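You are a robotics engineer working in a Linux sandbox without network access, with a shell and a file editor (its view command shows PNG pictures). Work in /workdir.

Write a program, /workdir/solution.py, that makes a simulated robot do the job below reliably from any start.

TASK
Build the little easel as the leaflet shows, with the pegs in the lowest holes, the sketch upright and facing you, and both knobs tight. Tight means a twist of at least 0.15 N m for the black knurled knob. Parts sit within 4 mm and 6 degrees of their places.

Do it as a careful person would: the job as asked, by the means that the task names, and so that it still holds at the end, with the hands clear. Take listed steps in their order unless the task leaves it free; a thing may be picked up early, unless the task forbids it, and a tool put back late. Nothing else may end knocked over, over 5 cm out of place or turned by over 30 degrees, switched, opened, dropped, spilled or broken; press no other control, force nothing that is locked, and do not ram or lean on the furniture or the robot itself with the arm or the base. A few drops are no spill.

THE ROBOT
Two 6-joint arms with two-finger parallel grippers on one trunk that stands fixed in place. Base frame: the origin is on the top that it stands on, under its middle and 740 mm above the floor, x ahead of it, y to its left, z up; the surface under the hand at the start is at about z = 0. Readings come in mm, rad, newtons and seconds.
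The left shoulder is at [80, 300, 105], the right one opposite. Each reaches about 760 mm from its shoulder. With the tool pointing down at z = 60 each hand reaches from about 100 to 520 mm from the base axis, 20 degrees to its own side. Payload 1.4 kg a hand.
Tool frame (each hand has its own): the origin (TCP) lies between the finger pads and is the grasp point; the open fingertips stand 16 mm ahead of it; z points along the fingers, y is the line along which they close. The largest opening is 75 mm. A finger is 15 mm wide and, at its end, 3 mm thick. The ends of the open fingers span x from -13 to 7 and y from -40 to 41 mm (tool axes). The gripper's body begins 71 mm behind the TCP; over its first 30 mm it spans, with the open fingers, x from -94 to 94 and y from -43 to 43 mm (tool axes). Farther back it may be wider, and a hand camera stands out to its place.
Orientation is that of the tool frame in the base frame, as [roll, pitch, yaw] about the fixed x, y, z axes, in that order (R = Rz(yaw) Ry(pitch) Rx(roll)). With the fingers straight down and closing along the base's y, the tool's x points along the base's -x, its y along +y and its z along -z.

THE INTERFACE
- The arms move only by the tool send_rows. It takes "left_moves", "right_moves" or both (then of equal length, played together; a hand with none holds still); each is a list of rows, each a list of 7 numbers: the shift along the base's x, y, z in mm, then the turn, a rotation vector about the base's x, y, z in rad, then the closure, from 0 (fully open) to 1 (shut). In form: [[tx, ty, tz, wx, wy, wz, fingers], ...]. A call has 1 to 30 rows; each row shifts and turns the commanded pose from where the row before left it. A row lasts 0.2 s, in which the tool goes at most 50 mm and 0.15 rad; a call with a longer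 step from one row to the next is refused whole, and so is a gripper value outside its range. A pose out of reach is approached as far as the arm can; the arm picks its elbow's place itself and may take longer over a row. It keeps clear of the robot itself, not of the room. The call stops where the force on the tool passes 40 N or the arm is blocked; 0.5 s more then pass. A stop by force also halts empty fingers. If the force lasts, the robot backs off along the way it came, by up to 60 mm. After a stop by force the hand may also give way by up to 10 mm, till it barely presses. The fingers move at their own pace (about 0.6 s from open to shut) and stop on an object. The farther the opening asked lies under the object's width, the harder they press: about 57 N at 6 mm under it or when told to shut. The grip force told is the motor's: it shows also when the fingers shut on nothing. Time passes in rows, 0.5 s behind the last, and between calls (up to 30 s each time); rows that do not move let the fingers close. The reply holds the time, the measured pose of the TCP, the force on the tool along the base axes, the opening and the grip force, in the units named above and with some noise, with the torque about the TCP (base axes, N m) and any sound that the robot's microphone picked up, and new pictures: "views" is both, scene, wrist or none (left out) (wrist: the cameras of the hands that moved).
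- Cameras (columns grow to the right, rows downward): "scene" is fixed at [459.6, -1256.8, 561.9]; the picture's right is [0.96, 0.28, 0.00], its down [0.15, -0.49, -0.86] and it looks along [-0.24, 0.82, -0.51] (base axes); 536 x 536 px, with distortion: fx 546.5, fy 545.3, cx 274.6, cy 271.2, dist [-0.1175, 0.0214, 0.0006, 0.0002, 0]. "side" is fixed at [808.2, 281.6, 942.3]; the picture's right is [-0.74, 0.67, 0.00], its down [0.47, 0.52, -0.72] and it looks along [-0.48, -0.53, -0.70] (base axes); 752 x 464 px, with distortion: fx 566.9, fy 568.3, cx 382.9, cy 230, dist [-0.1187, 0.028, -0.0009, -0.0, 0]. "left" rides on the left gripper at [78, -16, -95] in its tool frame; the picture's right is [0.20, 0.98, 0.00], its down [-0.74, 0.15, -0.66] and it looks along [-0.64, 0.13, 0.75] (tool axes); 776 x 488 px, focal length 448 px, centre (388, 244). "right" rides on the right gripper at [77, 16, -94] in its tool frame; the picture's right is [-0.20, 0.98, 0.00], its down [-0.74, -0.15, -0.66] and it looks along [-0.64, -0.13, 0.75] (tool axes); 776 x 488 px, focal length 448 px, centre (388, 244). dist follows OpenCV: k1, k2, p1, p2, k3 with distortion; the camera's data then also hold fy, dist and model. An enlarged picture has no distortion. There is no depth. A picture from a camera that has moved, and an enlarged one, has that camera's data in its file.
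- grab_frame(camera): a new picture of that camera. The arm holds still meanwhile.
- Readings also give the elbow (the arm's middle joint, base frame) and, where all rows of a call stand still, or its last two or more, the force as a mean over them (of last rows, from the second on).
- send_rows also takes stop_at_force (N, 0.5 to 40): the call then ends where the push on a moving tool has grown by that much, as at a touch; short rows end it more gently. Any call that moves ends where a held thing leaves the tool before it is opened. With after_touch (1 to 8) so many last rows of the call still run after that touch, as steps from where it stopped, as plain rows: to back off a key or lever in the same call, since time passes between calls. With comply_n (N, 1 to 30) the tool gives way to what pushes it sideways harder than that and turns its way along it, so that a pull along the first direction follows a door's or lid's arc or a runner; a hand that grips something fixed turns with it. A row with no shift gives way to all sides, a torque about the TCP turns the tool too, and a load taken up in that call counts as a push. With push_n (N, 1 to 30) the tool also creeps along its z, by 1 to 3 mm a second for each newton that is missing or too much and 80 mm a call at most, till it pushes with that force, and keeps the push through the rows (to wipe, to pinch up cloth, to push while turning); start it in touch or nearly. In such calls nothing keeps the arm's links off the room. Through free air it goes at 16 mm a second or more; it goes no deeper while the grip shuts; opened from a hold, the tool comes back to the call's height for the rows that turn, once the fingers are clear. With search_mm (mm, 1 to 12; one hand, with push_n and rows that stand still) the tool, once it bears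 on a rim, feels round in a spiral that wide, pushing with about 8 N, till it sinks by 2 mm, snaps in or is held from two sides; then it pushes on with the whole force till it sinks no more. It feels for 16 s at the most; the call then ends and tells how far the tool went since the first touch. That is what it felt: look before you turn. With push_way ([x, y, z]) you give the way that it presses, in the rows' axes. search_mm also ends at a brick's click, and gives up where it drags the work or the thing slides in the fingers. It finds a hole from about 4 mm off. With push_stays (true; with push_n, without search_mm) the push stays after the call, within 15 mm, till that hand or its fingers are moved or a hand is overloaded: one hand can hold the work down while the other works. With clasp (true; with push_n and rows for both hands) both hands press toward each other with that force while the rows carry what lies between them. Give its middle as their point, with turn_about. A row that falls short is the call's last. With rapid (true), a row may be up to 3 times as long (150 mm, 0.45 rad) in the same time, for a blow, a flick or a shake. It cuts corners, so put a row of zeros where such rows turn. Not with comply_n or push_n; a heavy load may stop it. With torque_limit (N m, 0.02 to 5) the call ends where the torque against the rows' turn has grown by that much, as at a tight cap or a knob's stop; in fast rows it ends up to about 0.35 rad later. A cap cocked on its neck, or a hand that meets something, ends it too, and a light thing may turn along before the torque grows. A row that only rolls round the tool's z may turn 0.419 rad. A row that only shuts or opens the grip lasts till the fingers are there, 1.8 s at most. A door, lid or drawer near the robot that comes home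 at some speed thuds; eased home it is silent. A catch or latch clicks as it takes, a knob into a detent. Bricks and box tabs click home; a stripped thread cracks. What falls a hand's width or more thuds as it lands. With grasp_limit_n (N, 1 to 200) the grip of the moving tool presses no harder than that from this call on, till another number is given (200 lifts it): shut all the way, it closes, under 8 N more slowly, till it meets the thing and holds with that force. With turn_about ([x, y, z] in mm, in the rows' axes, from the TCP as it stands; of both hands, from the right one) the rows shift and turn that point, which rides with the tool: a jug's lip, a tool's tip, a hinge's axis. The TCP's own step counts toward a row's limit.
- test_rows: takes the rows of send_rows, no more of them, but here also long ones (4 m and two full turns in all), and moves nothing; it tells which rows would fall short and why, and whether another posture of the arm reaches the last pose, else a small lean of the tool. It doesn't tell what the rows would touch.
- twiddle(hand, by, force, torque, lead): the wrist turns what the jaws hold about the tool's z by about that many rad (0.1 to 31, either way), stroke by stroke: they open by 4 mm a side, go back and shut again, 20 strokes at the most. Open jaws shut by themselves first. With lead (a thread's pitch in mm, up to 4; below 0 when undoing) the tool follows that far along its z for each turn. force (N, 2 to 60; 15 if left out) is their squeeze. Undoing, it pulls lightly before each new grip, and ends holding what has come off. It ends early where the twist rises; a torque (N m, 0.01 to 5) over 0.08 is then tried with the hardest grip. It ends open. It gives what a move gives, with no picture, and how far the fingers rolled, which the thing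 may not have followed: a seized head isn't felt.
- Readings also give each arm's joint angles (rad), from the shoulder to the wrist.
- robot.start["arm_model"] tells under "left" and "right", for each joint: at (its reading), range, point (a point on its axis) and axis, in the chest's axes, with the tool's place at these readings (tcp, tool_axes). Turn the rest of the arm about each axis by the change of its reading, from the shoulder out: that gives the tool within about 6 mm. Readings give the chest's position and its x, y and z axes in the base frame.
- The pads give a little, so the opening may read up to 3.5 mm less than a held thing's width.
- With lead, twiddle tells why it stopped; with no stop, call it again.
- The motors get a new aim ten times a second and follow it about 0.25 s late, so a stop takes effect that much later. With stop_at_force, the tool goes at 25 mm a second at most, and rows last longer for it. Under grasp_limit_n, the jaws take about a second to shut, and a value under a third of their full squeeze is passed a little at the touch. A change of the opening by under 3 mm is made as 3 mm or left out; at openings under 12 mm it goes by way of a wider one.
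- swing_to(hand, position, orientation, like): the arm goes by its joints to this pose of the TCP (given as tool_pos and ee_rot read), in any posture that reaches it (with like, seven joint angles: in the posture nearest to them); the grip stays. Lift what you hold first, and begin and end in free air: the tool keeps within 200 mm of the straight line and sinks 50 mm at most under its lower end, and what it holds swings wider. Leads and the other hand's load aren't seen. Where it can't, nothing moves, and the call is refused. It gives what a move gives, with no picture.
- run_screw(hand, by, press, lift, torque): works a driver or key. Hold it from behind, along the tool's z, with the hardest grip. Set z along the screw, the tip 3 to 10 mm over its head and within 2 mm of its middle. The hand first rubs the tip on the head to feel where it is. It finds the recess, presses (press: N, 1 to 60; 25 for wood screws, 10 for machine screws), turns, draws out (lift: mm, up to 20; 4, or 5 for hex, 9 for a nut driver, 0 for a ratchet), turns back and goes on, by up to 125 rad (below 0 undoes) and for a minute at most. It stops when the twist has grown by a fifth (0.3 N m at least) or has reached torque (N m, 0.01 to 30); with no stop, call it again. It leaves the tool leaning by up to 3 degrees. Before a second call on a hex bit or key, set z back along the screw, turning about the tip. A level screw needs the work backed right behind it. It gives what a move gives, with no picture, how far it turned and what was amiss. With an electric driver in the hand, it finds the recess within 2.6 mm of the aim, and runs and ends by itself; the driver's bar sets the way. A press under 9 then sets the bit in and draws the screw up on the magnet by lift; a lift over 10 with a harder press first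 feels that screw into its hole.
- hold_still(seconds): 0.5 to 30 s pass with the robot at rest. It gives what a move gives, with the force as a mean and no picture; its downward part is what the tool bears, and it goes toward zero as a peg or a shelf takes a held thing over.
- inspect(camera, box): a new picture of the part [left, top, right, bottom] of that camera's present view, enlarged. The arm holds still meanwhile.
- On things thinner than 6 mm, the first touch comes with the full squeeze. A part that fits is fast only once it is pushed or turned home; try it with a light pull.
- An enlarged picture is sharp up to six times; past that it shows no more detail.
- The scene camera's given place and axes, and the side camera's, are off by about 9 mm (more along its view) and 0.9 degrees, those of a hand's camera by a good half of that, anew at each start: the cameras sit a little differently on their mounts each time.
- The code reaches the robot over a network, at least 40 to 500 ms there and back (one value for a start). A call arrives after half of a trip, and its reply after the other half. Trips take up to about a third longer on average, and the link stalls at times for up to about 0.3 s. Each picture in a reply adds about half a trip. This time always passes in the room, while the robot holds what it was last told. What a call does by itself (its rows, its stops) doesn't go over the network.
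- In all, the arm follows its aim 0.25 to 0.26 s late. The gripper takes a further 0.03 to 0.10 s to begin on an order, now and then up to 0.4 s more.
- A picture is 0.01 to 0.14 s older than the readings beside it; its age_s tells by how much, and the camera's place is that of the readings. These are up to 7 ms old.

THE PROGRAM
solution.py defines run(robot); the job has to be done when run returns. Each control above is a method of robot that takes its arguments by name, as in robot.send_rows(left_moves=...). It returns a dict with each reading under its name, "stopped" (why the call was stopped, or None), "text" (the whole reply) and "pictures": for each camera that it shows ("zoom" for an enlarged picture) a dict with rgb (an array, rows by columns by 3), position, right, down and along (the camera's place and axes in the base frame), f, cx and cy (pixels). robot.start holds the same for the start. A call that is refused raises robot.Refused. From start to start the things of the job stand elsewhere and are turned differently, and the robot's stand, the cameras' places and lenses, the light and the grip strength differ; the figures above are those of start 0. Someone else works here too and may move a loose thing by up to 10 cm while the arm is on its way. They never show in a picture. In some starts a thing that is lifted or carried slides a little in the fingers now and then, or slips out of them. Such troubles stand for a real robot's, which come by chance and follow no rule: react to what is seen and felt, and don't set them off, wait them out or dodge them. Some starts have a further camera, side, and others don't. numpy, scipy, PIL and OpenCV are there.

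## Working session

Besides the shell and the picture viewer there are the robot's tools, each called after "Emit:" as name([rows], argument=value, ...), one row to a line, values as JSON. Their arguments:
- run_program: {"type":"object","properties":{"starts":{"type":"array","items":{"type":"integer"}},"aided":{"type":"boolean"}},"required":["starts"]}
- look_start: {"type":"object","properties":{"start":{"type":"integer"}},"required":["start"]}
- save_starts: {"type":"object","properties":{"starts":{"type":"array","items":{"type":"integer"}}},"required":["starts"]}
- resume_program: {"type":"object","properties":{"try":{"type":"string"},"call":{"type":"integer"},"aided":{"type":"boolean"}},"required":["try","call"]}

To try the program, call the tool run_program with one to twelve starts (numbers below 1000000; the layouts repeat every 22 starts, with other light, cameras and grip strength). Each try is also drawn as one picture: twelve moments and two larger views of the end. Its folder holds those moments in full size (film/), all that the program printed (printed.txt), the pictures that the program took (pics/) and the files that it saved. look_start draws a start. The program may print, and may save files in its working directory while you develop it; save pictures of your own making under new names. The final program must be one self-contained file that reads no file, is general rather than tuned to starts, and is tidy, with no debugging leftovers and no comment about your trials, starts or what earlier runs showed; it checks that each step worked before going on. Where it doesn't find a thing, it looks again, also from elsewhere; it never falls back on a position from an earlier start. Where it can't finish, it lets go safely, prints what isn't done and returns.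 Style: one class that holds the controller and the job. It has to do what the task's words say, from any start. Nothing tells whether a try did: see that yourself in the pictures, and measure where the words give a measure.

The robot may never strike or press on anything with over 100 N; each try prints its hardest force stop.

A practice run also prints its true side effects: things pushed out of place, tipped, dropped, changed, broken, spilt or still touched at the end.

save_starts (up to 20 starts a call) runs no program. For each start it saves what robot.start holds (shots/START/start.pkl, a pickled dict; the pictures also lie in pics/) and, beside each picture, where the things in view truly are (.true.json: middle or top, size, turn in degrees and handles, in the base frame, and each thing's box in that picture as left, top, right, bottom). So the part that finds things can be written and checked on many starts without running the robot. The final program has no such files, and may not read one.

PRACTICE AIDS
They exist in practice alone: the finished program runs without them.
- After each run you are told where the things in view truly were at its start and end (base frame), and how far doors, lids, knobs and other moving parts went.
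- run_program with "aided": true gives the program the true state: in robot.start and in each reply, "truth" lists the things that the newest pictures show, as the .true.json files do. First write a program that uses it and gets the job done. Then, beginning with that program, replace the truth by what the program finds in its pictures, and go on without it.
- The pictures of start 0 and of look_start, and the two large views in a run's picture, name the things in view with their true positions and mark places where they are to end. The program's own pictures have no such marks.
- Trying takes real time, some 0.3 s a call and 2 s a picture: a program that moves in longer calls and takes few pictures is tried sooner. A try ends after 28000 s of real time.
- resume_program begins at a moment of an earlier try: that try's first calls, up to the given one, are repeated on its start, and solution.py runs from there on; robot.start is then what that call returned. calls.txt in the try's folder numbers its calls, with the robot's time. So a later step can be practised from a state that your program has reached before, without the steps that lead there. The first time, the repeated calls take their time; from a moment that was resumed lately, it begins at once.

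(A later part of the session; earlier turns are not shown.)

View /workdir/m.png

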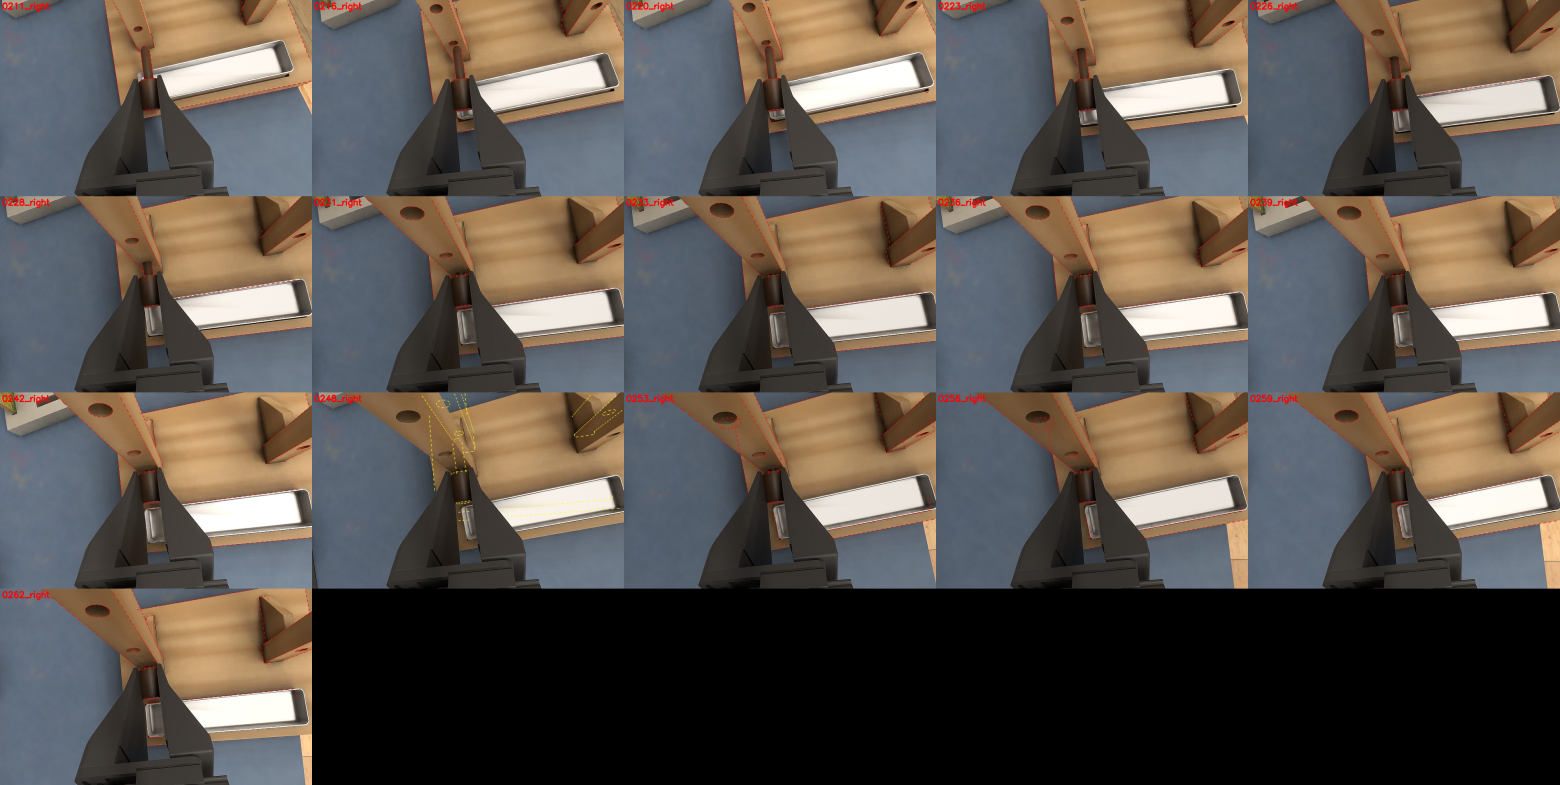

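```bash
cd /workdir && ls && wc -l *.py && cat solution.py
```

```text
__pycache__
arm.py
ba.py
core.py
dbg.py
devk.py
dump.py
fake.py
fk2.py
geo.py
job.py
lay.py
m.png
m2.png
mont.py
old
ov.py
pics
replay.py
runs
shots
show.py
solution.py
start0
stiff.py
t14.py
t_peg.py
things.py
   95 arm.py
   26 ba.py
  396 core.py
   18 dbg.py
   87 devk.py
    6 dump.py
   32 fake.py
   14 fk2.py
  354 geo.py
  355 job.py
   13 lay.py
   13 mont.py
    6 ov.py
   23 replay.py
   24 show.py
   19 solution.py
   23 stiff.py
   32 t14.py
   18 t_peg.py
  135 things.py
 1689 total
import sys; sys.path.insert(0,'/workdir')
from devk import *
from job import *
class B(DevMix,Job): pass
RESUME='/workdir/runs/018_start0/ck_brace2.pkl'
def run(robot):
    watchdog(2400)
    if RESUME and robot.start.get('time_s',0)>1: b=B.restore(robot,RESUME)
    else:
        b=B(Proxy(robot)); b.from_truth()
        b.see_fingers(make_view(robot.start['pictures']['right'])|{'camera':'right'})
        for c in b.fixed: b.look(PARTS,c,np.r_[b.outline('plinth'),b.outline('holder')])
        for n,az in(('plinth',0),('plinth',120),('holder',-60),('clamp',90)):
            b.travel(b.viewpoint(b.outline(n),280,apply(turn(Z,az),[.6,0,1]),skip=[n]),35)
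            b.look([n]+[m for m in PARTS if m!=n])
        b.save('cal')
    for n in ORDER[:-2]:
        if b.mounted(n): continue
        b.log('STEP',n); b.step(n); b.log(n,b.off_seat(n)); b.check([n]); b.save(n.replace(' ',''))
```

```bash
cd /workdir && cat geo.py arm.py
```

```text
import cv2
import numpy as np
from scipy.spatial import ConvexHull
from scipy.spatial.transform import Rotation

X, Y, Z = np.eye(3)


# ---------------------------------------------------------------- rigid motions (4 x 4, mm)

def unit(v):
    return np.asarray(v, float) / np.linalg.norm(v)


def cross(a, b):
    return a[..., [1, 2, 0]] * b[..., [2, 0, 1]] - a[..., [2, 0, 1]] * b[..., [1, 2, 0]]


def rot(vector):
    return cv2.Rodrigues(np.array(vector, float))[0]


def rotvec(R):
    return Rotation.from_matrix(R[:3, :3]).as_rotvec()


def frame(p=(0, 0, 0), R=None):
    T = np.eye(4)
    T[:3, 3] = p
    if R is not None:
        T[:3, :3] = R
    return T


def shift(x=0.0, y=0.0, z=0.0):
    return frame((x, y, z))


def turn(axis, degrees):
    return frame(R=rot(np.asarray(axis, float) * np.radians(degrees)))


def flat(x, y, yaw):
    return shift(x, y) @ turn(Z, yaw)


def about(point, T):
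    """The motion T, made about this point instead of the origin."""
    return frame(point) @ T @ frame(-np.array(point, float))


def inv(T):
    return frame(-T[:3, :3].T @ T[:3, 3], T[:3, :3].T)


def apply(T, points):
    return np.asarray(points, float) @ T[:3, :3].T + T[:3, 3]


def twist(d):
    return frame(d[:3], rot(d[3:]))


def untwist(T):
    return np.r_[T[:3, 3], rotvec(T)]


def adjoint(T):
    """Carries a small change of pose (shift, turn) from the frame T into the frame in which T is given."""
    R = T[:3, :3]
    return np.block([[R, np.cross(np.eye(3), T[:3, 3]) @ R], [0 * R, R]])


def between(A, B, share):
    return A @ twist(share * untwist(inv(A) @ B))


def heading(T):
    return np.degrees(np.arctan2(T[1, 0], T[0, 0]))


def wrap(degrees, period=360.0):
    return (degrees + period / 2) % period - period / 2


def gap(A, B):
    """Distance in mm and angle in degrees between two poses."""
    return np.linalg.norm(A[:3, 3] - B[:3, 3]), np.degrees(np.linalg.norm(rotvec(inv(A) @ B)))


def spread(mm, degrees):
    """Standard deviations of a pose along and about its own axes."""
    return np.r_[np.broadcast_to(mm, 3), np.radians(np.broadcast_to(degrees, 3))]


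# ---------------------------------------------------------------- shapes
# A shape is a dict of "edges" (rows: end, end, the two faces' normals, the darker side or zeros),
# "rods" (base, axis, radius, length) and "solids" (convex, rows: normal and distance).

def shape(*pieces):
    return {key: [item for piece in pieces for item in piece.get(key, [])] for key in ("edges", "rods", "solids")}


def prism(outline, axis, low, high):
    """A convex outline, given in the two other axes, drawn out along an axis."""
    way = np.eye(3)[axis]
    ring = np.insert(np.array(outline, float), axis, 0.0, axis=1)
    after = np.roll(ring, -1, axis=0)
    normals = np.array([unit(cross(b - a, way)) for a, b in zip(ring, after)])
    normals *= np.sign(normals[0] @ (ring[0] - ring.mean(0)))
    edges = []
    for a, b, n, before in zip(ring, after, normals, np.roll(normals, 1, axis=0)):
        edges += [(a + low * way, b + low * way, n, -way, 0 * n), (a + high * way, b + high * way, n, way, 0 * n),
                  (a + low * way, a + high * way, n, before, 0 * n)]
    planes = [[*n, n @ a] for a, n in zip(ring, normals)] + [[*way, high], [*-way, -low]]
    return {"edges": edges, "solids": [np.array(planes)]}


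def rectangle(u0, u1, v0, v1):
    return [(u0, v0), (u1, v0), (u1, v1), (u0, v1)]


def circle(u, v, radius, corners=12):
    angles = np.arange(corners) * 2 * np.pi / corners
    radius *= 1 + (np.pi / corners) ** 2 / 3
    return list(zip(u + radius * np.cos(angles), v + radius * np.sin(angles)))


def box(x0, x1, y0, y1, z0, z1):
    return prism(rectangle(x0, x1, y0, y1), 2, z0, z1)


def opening(outline, axis, level, facing, dark=1.0, skip=()):
    """The rim of a hole in the face that lies at this level and looks along or against the axis."""
    normal = np.eye(3)[axis] * facing
    ring = np.insert(np.array(outline, float), axis, level, axis=1)
    edges = []
    for i, (a, b) in enumerate(zip(ring, np.roll(ring, -1, axis=0))):
        inward = unit(cross(b - a, normal))
        if i not in skip:
            edges.append((a, b, normal, normal, dark * inward * np.sign(inward @ (ring.mean(0) - a))))
    return {"edges": edges}


def rod(u, v, radius, low, high, ends=(True, True)):
    """A cylinder along z."""
    body = prism(circle(u, v, radius, 16), 2, low, high)
    rims = [e for i, e in enumerate(body["edges"]) if i % 3 < 2 and ends[i % 3]]
    return {"edges": rims, "solids": body["solids"], "rods": [(np.array([u, v, low]), Z, radius, high - low)]}


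def corners(x0, x1, y0, y1, z0, z1):
    return np.array([[x, y, z] for x in (x0, x1) for y in (y0, y1) for z in (z0, z1)], float)


def hull(points):
    return np.unique((ConvexHull(points).equations * [1, 1, 1, -1]).round(5), axis=0)


def skin(corners, spacing):
    """Points spread over the surface of the corners' convex hull."""
    points = []
    for triangle in corners[ConvexHull(corners).simplices]:
        count = int(np.ptp(triangle, axis=0).max() / spacing * 3) + 1
        i, j = np.triu_indices(count + 1)
        points.append(np.c_[i, j - i, count - j] / count @ triangle)
    points = np.concatenate(points)
    return np.r_[corners, points[np.unique(np.round(points / spacing), axis=0, return_index=True)[1]]]


def wire(model, spacing=8.0):
    """Points along a shape's edges."""
    lines = [edge[:2] for edge in model["edges"]] + [(a, a + axis * length) for a, axis, _, length in model["rods"]]
    points = np.concatenate([np.linspace(a, b, int(np.linalg.norm(b - a) / spacing) + 2) for a, b in lines])
    return points[np.unique(np.round(points / 3), axis=0, return_index=True)[1]]


def moved(solids, T):
    return [np.c_[s[:, :3] @ T[:3, :3].T, s[:, 3] + s[:, :3] @ T[:3, :3].T @ T[:3, 3]] for s in solids]


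# ---------------------------------------------------------------- pictures

def camera_pose(picture):
    axes = np.array([picture["right"], picture["down"], picture["along"]], float).T
    return frame(picture["position"], Rotation.from_matrix(axes).as_matrix())


def make_view(picture):
    """An undistorted picture with its lens and the channels in which edges are sought."""
    rgb = np.ascontiguousarray(picture["rgb"])
    f, centre = picture["f"], np.array([picture["cx"], picture["cy"]], float) - 0.5
    if picture.get("dist") is not None and np.any(picture["dist"]):
        given = np.array([[f, 0, centre[0]], [0, picture.get("fy", f), centre[1]], [0, 0, 1]])
        wanted = np.array([[f, 0, centre[0]], [0, f, centre[1]], [0, 0, 1]])
        rgb = cv2.undistort(rgb, given, np.array(picture["dist"], float), None, wanted)
    soft = cv2.GaussianBlur(rgb.astype(np.float32), (0, 0), 0.7)
    red, green, blue = np.moveaxis(np.sqrt(soft / np.percentile(soft[::4, ::4, 1], 90) + 0.05), 2, 0)
    channels = np.dstack([(red + green + blue) / 3, 1.2 * (red - blue)]).astype(np.float32)
    grain = np.median(np.linalg.norm(channels[::3, 2:] - channels[::3, :-2], axis=2)) / 2
    return {"rgb": rgb, "channels": channels, "grain": 0.005 + 1.5 * grain, "f": f, "centre": centre,
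            "pose": camera_pose(picture)}


def pixels(view, points):
    """Where points, given in the camera's frame, show in its picture."""
    return points[..., :2] / np.maximum(points[..., 2:], 1.0) * view["f"] + view["centre"]


def in_picture(view, uv, margin=0):
    height, width = view["rgb"].shape[:2]
    return (uv >= margin).all(-1) & (uv[..., 0] < width - 1 - margin) & (uv[..., 1] < height - 1 - margin)


def behind(points, eye, solids, inset):
    """Which points lie behind one of the convex solids, seen from the eye."""
    covered = np.zeros(len(points), bool)
    for planes in solids:
        room = planes[:, 3] - inset - planes[:, :3] @ eye
        rate = (points - eye) @ planes[:, :3].T
        at = room / np.where(np.abs(rate) < 1e-9, 1e-9, rate)
        covered |= np.where(rate < 0, at, 0).max(1) < np.where(rate >= 0, at, 1).min(1).clip(None, 1)
    return covered


def visible_pieces(view, model, T, others=(), size=12.0):
    """Short pieces of the model's edges that the picture should show: middle, half span, darker side."""
    eye = inv(T)[:3, 3]
    edges = np.array(model["edges"]).reshape(-1, 5, 3)
    sight = eye - (edges[:, 0] + edges[:, 1]) / 2
    sight /= np.linalg.norm(sight, axis=1)[:, None]
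    edges = list(edges[np.maximum((sight * edges[:, 2]).sum(1), (sight * edges[:, 3]).sum(1)) > 0.08])
    for base, axis, radius, length in model["rods"]:
        out = eye - base - axis * ((eye - base) @ axis)
        ratio = min(radius / np.linalg.norm(out), 1.0)
        for side in (-1, 1):
            a = base + radius * (ratio * unit(out) + side * np.sqrt(1 - ratio ** 2) * cross(axis, unit(out)))
            edges.append(np.array([a, a + axis * length, 0 * a, 0 * a, 0 * a]))
    if not edges:
        return np.zeros((3, 0, 3))
    edges = np.array(edges)
    ends = pixels(view, apply(T, edges[:, :2]))
    lengths = np.linalg.norm(ends[:, 0] - ends[:, 1], axis=1)
    counts = np.where(lengths < 1.5, 0, np.clip(np.round(lengths / size), 1, 60)).astype(int)
    index = np.repeat(np.arange(len(edges)), counts)
    share = (np.arange(len(index)) - np.repeat(np.cumsum(counts) - counts, counts) + 0.5) / counts[index]
    span = (edges[:, 1] - edges[:, 0])[index]
    middle = edges[index, 0] + span * share[:, None]
    seen = apply(T, middle)
    uv = pixels(view, seen)
    keep = (seen[:, 2] > 15) & in_picture(view, uv, 3) & ~behind(middle, eye, model["solids"], 0.5)
    keep[keep] = ~behind(seen[keep], np.zeros(3), others, -0.7)
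    return middle[keep], (span / counts[index, None] / 2)[keep], edges[index, 4][keep]


def edge_profiles(view, T, pieces, reach):
    """How much of an edge there is across each piece, and how the piece moves across itself with the pose."""
    middle, half, dark = pieces
    seen = apply(T, middle)
    uv = pixels(view, seen)
    along = (pixels(view, apply(T, middle + half)) - pixels(view, apply(T, middle - half))) / 2
    normal = along[:, ::-1] * [1, -1] / np.linalg.norm(along, axis=1)[:, None]
    steps = np.arange(-reach - 1, reach + 2)
    grid = (uv[:, None, None] + along[:, None, None] * np.linspace(-0.7, 0.7, 5)[None, :, None, None]
            + normal[:, None, None] * steps[None, None, :, None]).astype(np.float32)
    samples = cv2.remap(view["channels"], grid.reshape(-1, len(steps), 2), None, cv2.INTER_LINEAR,
                        borderMode=cv2.BORDER_REPLICATE).reshape(len(uv), 5, len(steps), 2).mean(1)
    slope = (samples[:, 2:] - samples[:, :-2]) / 2
    strength = np.linalg.norm(slope, axis=2)
    darker = np.sign(((pixels(view, apply(T, middle + dark * 0.1)) - uv) * normal).sum(1).round(6))
    strength[slope[:, :, 0] * darker[:, None] > 0] *= 0.25
    pull = view["f"] / seen[:, 2:] * np.c_[normal, -(normal * seen[:, :2]).sum(1) / seen[:, 2]] @ T[:3, :3]
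    return strength, np.c_[pull, cross(middle, pull)]


def edge_peaks(view, strength, most=8):
    """Offsets in pixels and weights (0 to 1) of the clearest edges in each profile."""
    left, mid, right = strength[:, :-2], strength[:, 1:-1], strength[:, 2:]
    height = np.where((mid > left) & (mid >= right), mid, 0.0)
    order = np.argsort(-height, axis=1)[:, :most]
    left, mid, right, height = (np.take_along_axis(a, order, 1) for a in (left, mid, right, height))
    fine = np.clip(0.5 * (left - right) / np.minimum(left - 2 * mid + right, -1e-9), -0.5, 0.5)
    weight = height ** 4 / (height ** 4 + view["grain"] ** 4) * (0.5 + 0.5 * height / (height + 0.04))
    return order + 1 + fine - (strength.shape[1] - 1) / 2, weight


def align(offsets, weights, J, root, start, tolerance, rounds):
    """Pulls many guesses of a pose's change (in units of root) onto the nearest edges; gives them with scores."""
    A = J @ root
    outer = (A[:, :, None] * A[:, None, :]).reshape(len(A), -1)
    guesses = start
    for width in np.geomspace(tolerance[0], tolerance[1], rounds):
        miss = offsets[None] - (guesses @ A.T)[:, :, None]
        like = weights[None] * np.exp(-0.5 * (miss / width) ** 2)
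        total = like.sum(2) + 0.1
        trust = like.sum(2) / total * (like * weights[None]).sum(2) / total / (3 * width ** 2)
        aim = (like * offsets[None]).sum(2) / (like.sum(2) + 1e-12)
        H = (trust @ outer).reshape(-1, A.shape[1], A.shape[1]) + np.eye(A.shape[1])
        guesses = np.linalg.solve(H, ((trust * aim) @ A)[:, :, None])[:, :, 0]
    like = (weights[None] * np.exp(-0.5 * ((offsets[None] - (guesses @ A.T)[:, :, None]) / 1.2) ** 2)).max(2)
    return guesses, like, trust


def search(view, model, T, others, root, change, random):
    """The likeliest change of the pose T within the doubt (root of its covariance), sought around the given one."""
    pose = T @ twist(change)
    pieces = visible_pieces(view, model, pose, others, 18.0)
    if len(pieces[0]) < 5:
        return change
    sway = np.linalg.norm(edge_profiles(view, pose, pieces, 1)[1] @ root, axis=1)
    reach = int(np.clip(3.3 * np.percentile(sway, 90), 6, 90))
    strength, J = edge_profiles(view, pose, pieces, reach)
    offsets, weights = edge_peaks(view, strength)
    width, A = max(reach / 14, 1.5), J @ root
    cells = np.arange(-reach, reach + 1)
    table = (weights[:, :, None] * np.exp(-0.5 * ((offsets[:, :, None] - cells) / width) ** 2)).max(1)
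    here = np.linalg.solve(root, change)
    guesses = np.r_[[here], random.normal(size=(3000, 6)) * random.uniform(0.3, 1.5, (3000, 1))]
    if change.any():
        loose = np.linalg.cholesky(np.linalg.inv(A.T @ A / (3 * len(A) * width ** 2) + np.eye(6)))
        guesses[1:] = here + 1.5 * guesses[1:] @ loose.T
    for jitter in (0.35, 0.15, 0.0):
        at = np.clip(np.round((guesses - here) @ A.T).astype(int) + reach, 0, 2 * reach)
        guesses = guesses[np.argsort(0.4 * (guesses ** 2).sum(1) - table[np.arange(len(A)), at].sum(1))[:50]]
        if jitter:
            guesses = np.r_[guesses, np.repeat(guesses, 25, axis=0) + jitter * random.normal(size=(1250, 6))]
    guesses, like, _ = align(offsets + (J @ change)[:, None], weights, J, root, np.r_[guesses, [here]], (width, 1.0), 7)
    best = root @ guesses[np.argmax(like.sum(1) - 0.4 * (guesses ** 2).sum(1))]
    return untwist(inv(T) @ pose @ twist(best - change))


def fit(view, model, T, doubt, others=()):
    """The model's pose in the camera's frame, from a guess and its doubt (deviations or a covariance).

    Gives the pose, what the picture alone tells about it (the inverse of a covariance), the share
    of the expected edges that were found, and how many pieces were expected."""
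    cover = np.diag(doubt ** 2) if np.ndim(doubt) == 1 else doubt
    root = np.linalg.cholesky(cover + 1e-12 * np.eye(6))
    random = np.random.default_rng(0)
    change = np.zeros(6)
    for _ in range(2):
        change = search(view, model, T, others, root, change, random)
    for widths in ((2.5, 1.0), (1.2, 0.7)):
        pose = T @ twist(change)
        pieces = visible_pieces(view, model, pose, others)
        if len(pieces[0]) < 5:
            return {"pose": T, "share": 0.0, "pieces": 0}
        strength, J = edge_profiles(view, pose, pieces, 7)
        offsets, weights = edge_peaks(view, strength, 3)
        start = np.linalg.solve(root, change)[None]
        guesses, like, trust = align(offsets + (J @ change)[:, None], weights, J, root, start, widths, 5)
        change = untwist(inv(T) @ pose @ twist(root @ guesses[0] - change))
    return {"pose": T @ twist(change), "info": (J.T * trust[0]) @ J, "pull": np.linalg.solve(root.T, guesses[0]),
            "share": float((like[0] > 0.25).mean()), "pieces": len(J), "odds": float(np.linalg.norm(guesses[0]))}
from geo import *

# ---------------------------------------------------------------- the right arm, which does the whole job

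STAND = np.array([60.0, -300.0, 0.0])
LINKS = np.array([[0, 0, 0], [20, 0, 105], [0, 0, 264], [-60, 0, 245], [0, 0, 73.9], [0, 0, 0]])
AXES = [2, 1, 1, 1, 0, 2]
REACH = np.array([44, 0, 167.0])
LIMITS = np.array([[-2.0, -1.536, 0.45, -1.536, -1.536, -2.059], [2.0, 2.059, 3.054, 1.536, 1.536, 2.059]])
FLEX = np.radians([0, 0.04, 0.06, 0.55, 0.4, 0.4])
PLAY = np.radians([0.25, 0.22, 0.25, 0.3, 0.3, 0.35])
GIVE = 1 / np.array([350, 350, 350, 35, 35, 35])
MOUNT = twist([77.8, 16.1, -95.3, -0.5154, -0.6321, 1.6896])


def spin(axis, angles):
    """Turns about x, y or z (0, 1, 2) by an array of angles in rad."""
    T = np.tile(np.eye(4), np.shape(angles) + (1, 1))
    i, j = (axis + 1) % 3, (axis + 2) % 3
    T[..., i, i] = T[..., j, j] = np.cos(angles)
    T[..., j, i] = np.sin(angles)
    T[..., i, j] = -np.sin(angles)
    return T


def chain(q):
    """The frames of the six links and of the tool, for one or many sets of joint angles."""
    T, frames = frame(STAND), []
    for i, (link, axis) in enumerate(zip(LINKS, AXES)):
        T = T @ frame(link) @ spin(axis, q[..., i])
        frames.append(T)
    return np.stack(frames + [T @ frame(REACH)], axis=-3)


def joints(T):
    """The joint angles for one or many poses of the tool; a pose out of reach gives a straight elbow."""
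    wrist = T[..., :3, 3] - T[..., :3, :3] @ REACH - STAND
    pan = np.arctan2(wrist[..., 1], wrist[..., 0])
    R = spin(2, -pan) @ T
    pitch = np.arctan2(R[..., 0, 2], R[..., 2, 2]) % (2 * np.pi)
    out = np.hypot(wrist[..., 0], wrist[..., 1]) - LINKS[1, 0] - LINKS[4, 2] * np.sin(pitch)
    up = wrist[..., 2] - LINKS[1, 2] - LINKS[4, 2] * np.cos(pitch)
    upper, fore = np.linalg.norm(LINKS[2:4], axis=1)
    bend = np.arccos(np.clip((out ** 2 + up ** 2 - upper ** 2 - fore ** 2) / (2 * upper * fore), -1, 1))
    shoulder = np.arctan2(out, up) - np.arctan2(fore * np.sin(bend), upper + fore * np.cos(bend))
    elbow = bend - np.arctan2(LINKS[3, 0], LINKS[3, 2])
    return np.stack([pan, shoulder, elbow, pitch - shoulder - elbow, -np.arcsin(np.clip(R[..., 1, 2], -1, 1)),
                     np.arctan2(R[..., 1, 0], R[..., 1, 1])], axis=-1)


def burden(q):
    """The torque in N m that the arm's own weight puts on each joint, roughly."""
    F = chain(q)
    at = F[:, :3, 3]
    masses = [((at[1] + at[2]) / 2, 1.2, 2), ((at[2] + at[3]) / 2, 0.9, 3), ((at[3] + at[4]) / 2, 0.45, 4),
              (apply(F[5], [0, 0, 36]), 0.35, 5), (apply(F[6], [-38, 0, -85]), 0.7, 6)]
    axes = F[np.arange(6), :3, AXES]
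    return sum(np.where(np.arange(6) < count, (cross(place - at[:6], -Z) * axes).sum(1), 0) * kg * 0.00981
               for place, kg, count in masses)


def pressing(T, point, way, depth):
    """The aim that makes the soft arm, with its tool at T, push a point of the room straight along a way."""
    q = joints(T)
    F = chain(q)[:6]
    lever = cross(F[np.arange(6), :3, AXES], point - F[:, :3, 3]) @ way
    return chain(q + depth * GIVE * lever / (GIVE @ lever ** 2))[6]


def arm_pieces():
    """Convex pieces of the arm: the link that carries each, the way it goes as the fingers open, planes, points."""
    tip = np.r_[corners(-7, 4.5, 0, 3.3, 16, 16), corners(-31, 5, 0, 8, -11, -11)]
    root = np.r_[corners(-31, 5, 0, 8, -11, -11), corners(-62, 5, 1, 22, -45, -45), corners(-93, 5, 3, 22, -55, -71)]
    camera = apply(MOUNT, corners(-12, 12, -12, 12, -27, -1))
    stalk = np.r_[corners(-12, -12, -7, 7, -116, -101), apply(MOUNT, corners(-7, 7, -7, 7, -21, -7))]
    pieces = [(6, 0, camera, 10), (6, 0, stalk, 11), (6, 0, corners(-94, 10, -43, 43, -101, -71), 14),
              (6, 0, corners(-77, -11, -33, 33, -200, -101), 22), (3, 0, corners(-76, 34, -36, 36, -36, 106), 24),
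              (2, 0, corners(-85, -5, -32, 32, 0, 235), 30), (1, 0, corners(-38, 38, -42, 42, 0, 305), 38)]
    pieces += [(6, side, part * [1, side, 1], pitch) for part, pitch in ((tip, 6), (root, 11)) for side in (1, -1)]
    return [(link, side, hull(part), skin(np.unique(part, axis=0), pitch)) for link, side, part, pitch in pieces]


def finger_outline(width):
    """The outline of the two fingers as the hand's camera sees it, in the tool's frame."""
    edges = []
    for side in (1, -1):
        points = [[4.5, 0, 16], [-6.8, 0, 16], [-52.7, 2.6, -35], [4.5, 3.3, 16], [4.7, 8, -11.3], [5, 21.9, -45]]
        tip, heel, slope, outer, kink, root = (points + Y * width / 2) * [1, side, 1]
        edges += [(heel, slope, X, X, side * Y), (outer, kink, X, X, -side * Y), (kink, root, X, X, -side * Y),
                  (tip, outer, X, X, -Z)]
    return shape({"edges": edges})


ARM = arm_pieces()
ROBOT = [corners(-50, 50, -50, 50, 0, 900), corners(0, 500, 250, 350, 0, 450)]
```

```bash
cd /workdir && cat things.py
```

```text
from collections import namedtuple
from arm import *

# ---------------------------------------------------------------- the kit
# Each part has its origin under its middle or between its holes, x to the easel's front and z up;
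# a brace has it under its tall side, and a peg at its tip, with z toward its head.

POSTS = (-60, 60)


def bar(x0, x1, half, height, hole):
    holes = [opening(hole(y), 2, z, facing) for y in POSTS for z, facing in ((height, 1), (0, -1))]
    return shape(box(x0, x1, -half, half, 0, height), *holes)


def square(half):
    return lambda y: rectangle(-half, half, y - half, y + half)


SHAPES = {
    "plinth": shape(box(-70, 83, -100, 100, 2, 28), opening(rectangle(37.8, 74, -76, 76), 2, 28, 1, 0),
                    *[opening(square(9.2)(y), 2, 28, 1, skip=(3,)) for y in POSTS],
                    *[opening(rectangle(-60.5, -9.2, y - 4.3, y + 4.3), 2, 28, 1, skip=(1,)) for y in POSTS]),
    "trough": shape(prism([(-17, -72), (-14, -75), (14, -75), (17, -72), (17, 72), (14, 75), (-14, 75), (-17, 72)],
                          2, 0, 16)),
    "upright": shape(box(-9, 9, -9, 9, 0, 210), rod(0, 0, 3, 210, 234, (False, True)),
                     *[opening(circle(0, z, 4.15, 8), 0, 9 * f, f) for z in (65.5, 110.5, 155.5) for f in (1, -1)]),
    "brace": shape(prism([(0, 0), (0, 46), (-14, 46), (-50, 14), (-50, 0)], 1, -4, 4)),
    "peg": shape(rod(0, 0, 2.55, 0, 1.7, (True, False)), rod(0, 0, 4, 1.7, 30.9, (False, False)),
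                 rod(0, 0, 9, 30.9, 53.5, (True, False)), rod(0, 0, 7.45, 53.5, 55, (False, True))),
    "ledge": shape(bar(-16, 35, 95, 24, square(9.6)), opening(rectangle(15.5, 22.5, -66, 66), 2, 24, 1)),
    "sketch": shape(box(-3, 3, -65, 65, 0, 100)),
    "clamp": bar(-16, 32, 85, 20, square(10)),
    "rail": bar(-13, 13, 85, 14, lambda y: circle(0, y, 4.2, 8)),
    "knob": shape(rod(0, 0, 14.8, 0, 16), opening(circle(0, 0, 3, 8), 2, 16, 1)),
    "holder": shape(box(-15, 95, -85, 85, 0, 20)),
}
WIRES = {name: wire(model) for name, model in SHAPES.items()}
STOWED = {"sketch": shift(0, 0, 6), "brace 1": shift(85, -65, 8), "brace 2": shift(85, -20, 8),
          "peg 1": shift(65, 22, 3), "peg 2": shift(65, 66, 3)}
LYING = shift(117, 0, 9) @ turn(Y, -90)
PARTS = ["plinth", "holder", "sketch", "trough", "upright 1", "upright 2", "brace 1", "brace 2", "peg 1", "peg 2",
         "ledge", "clamp", "rail", "knob 1", "knob 2"]


def kind(name):
    return name.split()[0]


def grasp(point, down, across, lean):
    """The tool's pose on a part. A lean above 0 lifts the camera, one below 0 lowers it."""
    z = rot(np.radians(lean) * across) @ down
    return frame(point, np.c_[cross(across, z), across, z])


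def tipped(point, down, across, lean):
    """A grasp that has the fingertips' deepest corner level with this point, and their middle over it."""
    return grasp(point - down * 5.7 * abs(np.sin(np.radians(lean))), down, across, lean) @ shift(1, 0, -16)


def alike(name):
    """The turns that do not change a part's shape."""
    count = {"trough": 2, "upright": 2, "rail": 2, "peg": 24, "knob": 24}.get(kind(name), 1)
    return np.array([turn(Z, 360 * i / count) for i in range(count)])


WAYS = (1, -1)
WIDTHS = {"plinth": 35.7, "trough": 34, "upright": 18, "brace": 8, "peg": 18, "ledge": 51, "sketch": 6, "clamp": 48,
          "rail": 26, "knob": 30}
# Grasps as (cost, the tool's pose on the part).
GRASPS = {
    "trough": [(abs(y) / 30 + abs(lean) / 30, tipped((0, y, 9), -Z, X, lean)) for y in (0, -20, 20) for lean in (0, -10, 10, -20)],
    "upright": [((z - 50) / 40 + abs(lean + 30) / 25, tipped(z * Z + 5.5 * down, down, cross(down, Z), lean))
                for z in (50, 65, 80, 100) for down in (X, Y) for lean in (-36, -30, -24, -16, -8, 0)],
    "brace": [(abs(x + 17) / 10 + abs(z - 16) / 10, tipped((x, 0, z), -Z, way * Y, lean))
              for x in (-13, -17, -21) for z in (16, 20) for way in WAYS for lean in range(-56, 30, 4)],
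    "peg": [(abs(lean) / 60, tipped((0, 0, 34), -Z, X, lean) @ shift(-np.radians(lean) * 6))
            for lean in (-45, -40, -35, -25, -15, 0, 15, 25, 35, 40, 45)],
    "sketch": [(abs(y) / 60 + abs(lean) / 90, tipped((0, y, 74), -Z, way * X, lean))
               for y in range(-45, 46, 15) for way in WAYS for lean in range(-50, 31, 10)],
    "knob": [(abs(lean + 33) / 20, tipped((0, 0, 3), -Z, X, lean) @ shift(-np.radians(lean) * 5)) for lean in (-39, -33, -27)],
}
for name, x, z in (("ledge", 9.5, 5), ("clamp", 8, 4), ("rail", 0, 3)):
    GRASPS[name] = [(abs(y) / 25 + abs(lean) / 40, tipped((x, y, z), -Z, way * X, lean))
                    for y in (0, -10, 10, -20, 20) for way in WAYS for lean in range(-45, 15, 5)]
GRASPS["ledge"] += [(y / 20 - 3, tipped((9.5, way * y, z), -Z, way * X, lean))
                    for y in (76, 80, 84) for z in (3, 6) for way in WAYS for lean in (-44, -47, -50)]
# Grasps by which the growing easel is slid over the table.
HANDLES = {
    "plinth": [(abs(lean + 10) / 20, tipped((-28, side * 82.2, 21), -Z, way * Y, lean))
               for side in WAYS for way in WAYS for lean in (0, -10, -20)],
    "upright": [(z / 40 + abs(lean - 25) / 25, tipped(z * Z + 8 * down, down, cross(Z, down), lean))
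                for z in (75, 85, 100) for down in (Y, -Y) for lean in (12, 20, 28, 34)],
    "ledge": [(y / 20 - 3, tipped((9.5, way * y, 3), -Z, way * X, lean))
              for y in (74, 78, 82) for way in WAYS for lean in (-56, -62, -68)],
}
SEATS = {"trough": shift(55.7, 0, 23), "ledge": shift(z=78.5), "sketch": shift(19, 0, 95), "clamp": shift(z=190),
         "rail": shift(z=214)}
for number, y in enumerate(POSTS, 1):
    SEATS |= {f"upright {number}": shift(0, y, 4), f"brace {number}": shift(-9.5, y, 16),
              f"peg {number}": shift(-22, y, 69.5) @ turn(Y, 90), f"knob {number}": shift(0, y, 228)}
ORDER = ["trough", "upright 1", "upright 2", "brace 1", "brace 2", "peg 1", "peg 2", "ledge", "sketch", "clamp", "rail",
         "knob 1", "knob 2"]

# A part goes in with one corner ahead, slides till that corner bears, and then is set straight.
# entry: its height over the seat at the first touch; clear: how much higher it has to come in;
# corner: the leading one; tilt: about x and y; dip: how far the corner then sinks; slide: from where to where;
# stroke: how far it is pushed between two looks; rise: how much later a second hole meets its post;
# sides: the signs of x that may lead.
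Lead = namedtuple("Lead", "entry clear corner tilt dip slide stroke rise sides", defaults=(0, WAYS))
LEADS = {"trough": Lead(5, 0, (17, 75), (1.2, 6), 3, (-2, 2), 10),
         "upright": Lead(24, 0, (9, 9), (4, 4), 1.3, (-1.8, 2), 20, 0, (1,)),
         "brace": Lead(12, 0, (0, 4), (8, 1.5), 1.2, (-2.2, 1.5), 12, 0, (1,)),
         "peg": Lead(31, 0, (2, 2), (3, 3), 0.8, (-1, 1.2), 9),
         "ledge": Lead(135.5, 24, (9, 69), (4, 4), 1.3, (1.8, -6), 45, 8.4),
         "sketch": Lead(7.5, 0, (3, 65), (1.5, 8), 0.9, (-1.8, 1.8), 10, 0, (1,)),
         "clamp": Lead(24, 24, (9, 69), (4, 4), 1.3, (1.5, -6), 20, 8.4),
         "rail": Lead(24, 0, (2, 62), (2.5, 5), 0.5, (1, -5), 20, 5.2),
         "knob": Lead(10, 0, (2, 2), (0, 0), 0, (0, 0), 5)}


def lead_in(name, sides):
    """How a part finds its way in: poses seen from its seat, each with how far it is pressed on, and at which point."""
    lead = LEADS[kind(name)]
    (start, end), steps = lead.slide, []
    corner = np.r_[np.multiply(sides, lead.corner), 0]
    for level, point in ((0, corner), (lead.rise, corner * [1, -1, 1]))[:1 + (lead.rise > 0)]:
        touch = -level - lead.dip
        steps += [(start, 4 - level, 1, 0, point), (start, touch, 1, 0, point), (start, touch, 1, 2, point),
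                  (end, touch, 1, 2.5, point), (end, touch - 1.5, 1, 2, point)]
    deep = min(lead.entry, lead.rise + min(8, lead.stroke / 2))
    steps += [(end / 2, 1 - deep, 0, 1.5, point), (0, -deep, 0, 1.5 * (deep == lead.entry), point)]
    tilt = np.radians([-sides[1] * lead.tilt[0], sides[0] * lead.tilt[1], 0])
    return [(shift(*np.multiply(sides, aside), lead.entry + height) @ about(corner, frame(R=rot(share * tilt))), depth, point)
            for aside, height, share, depth, point in steps]
```

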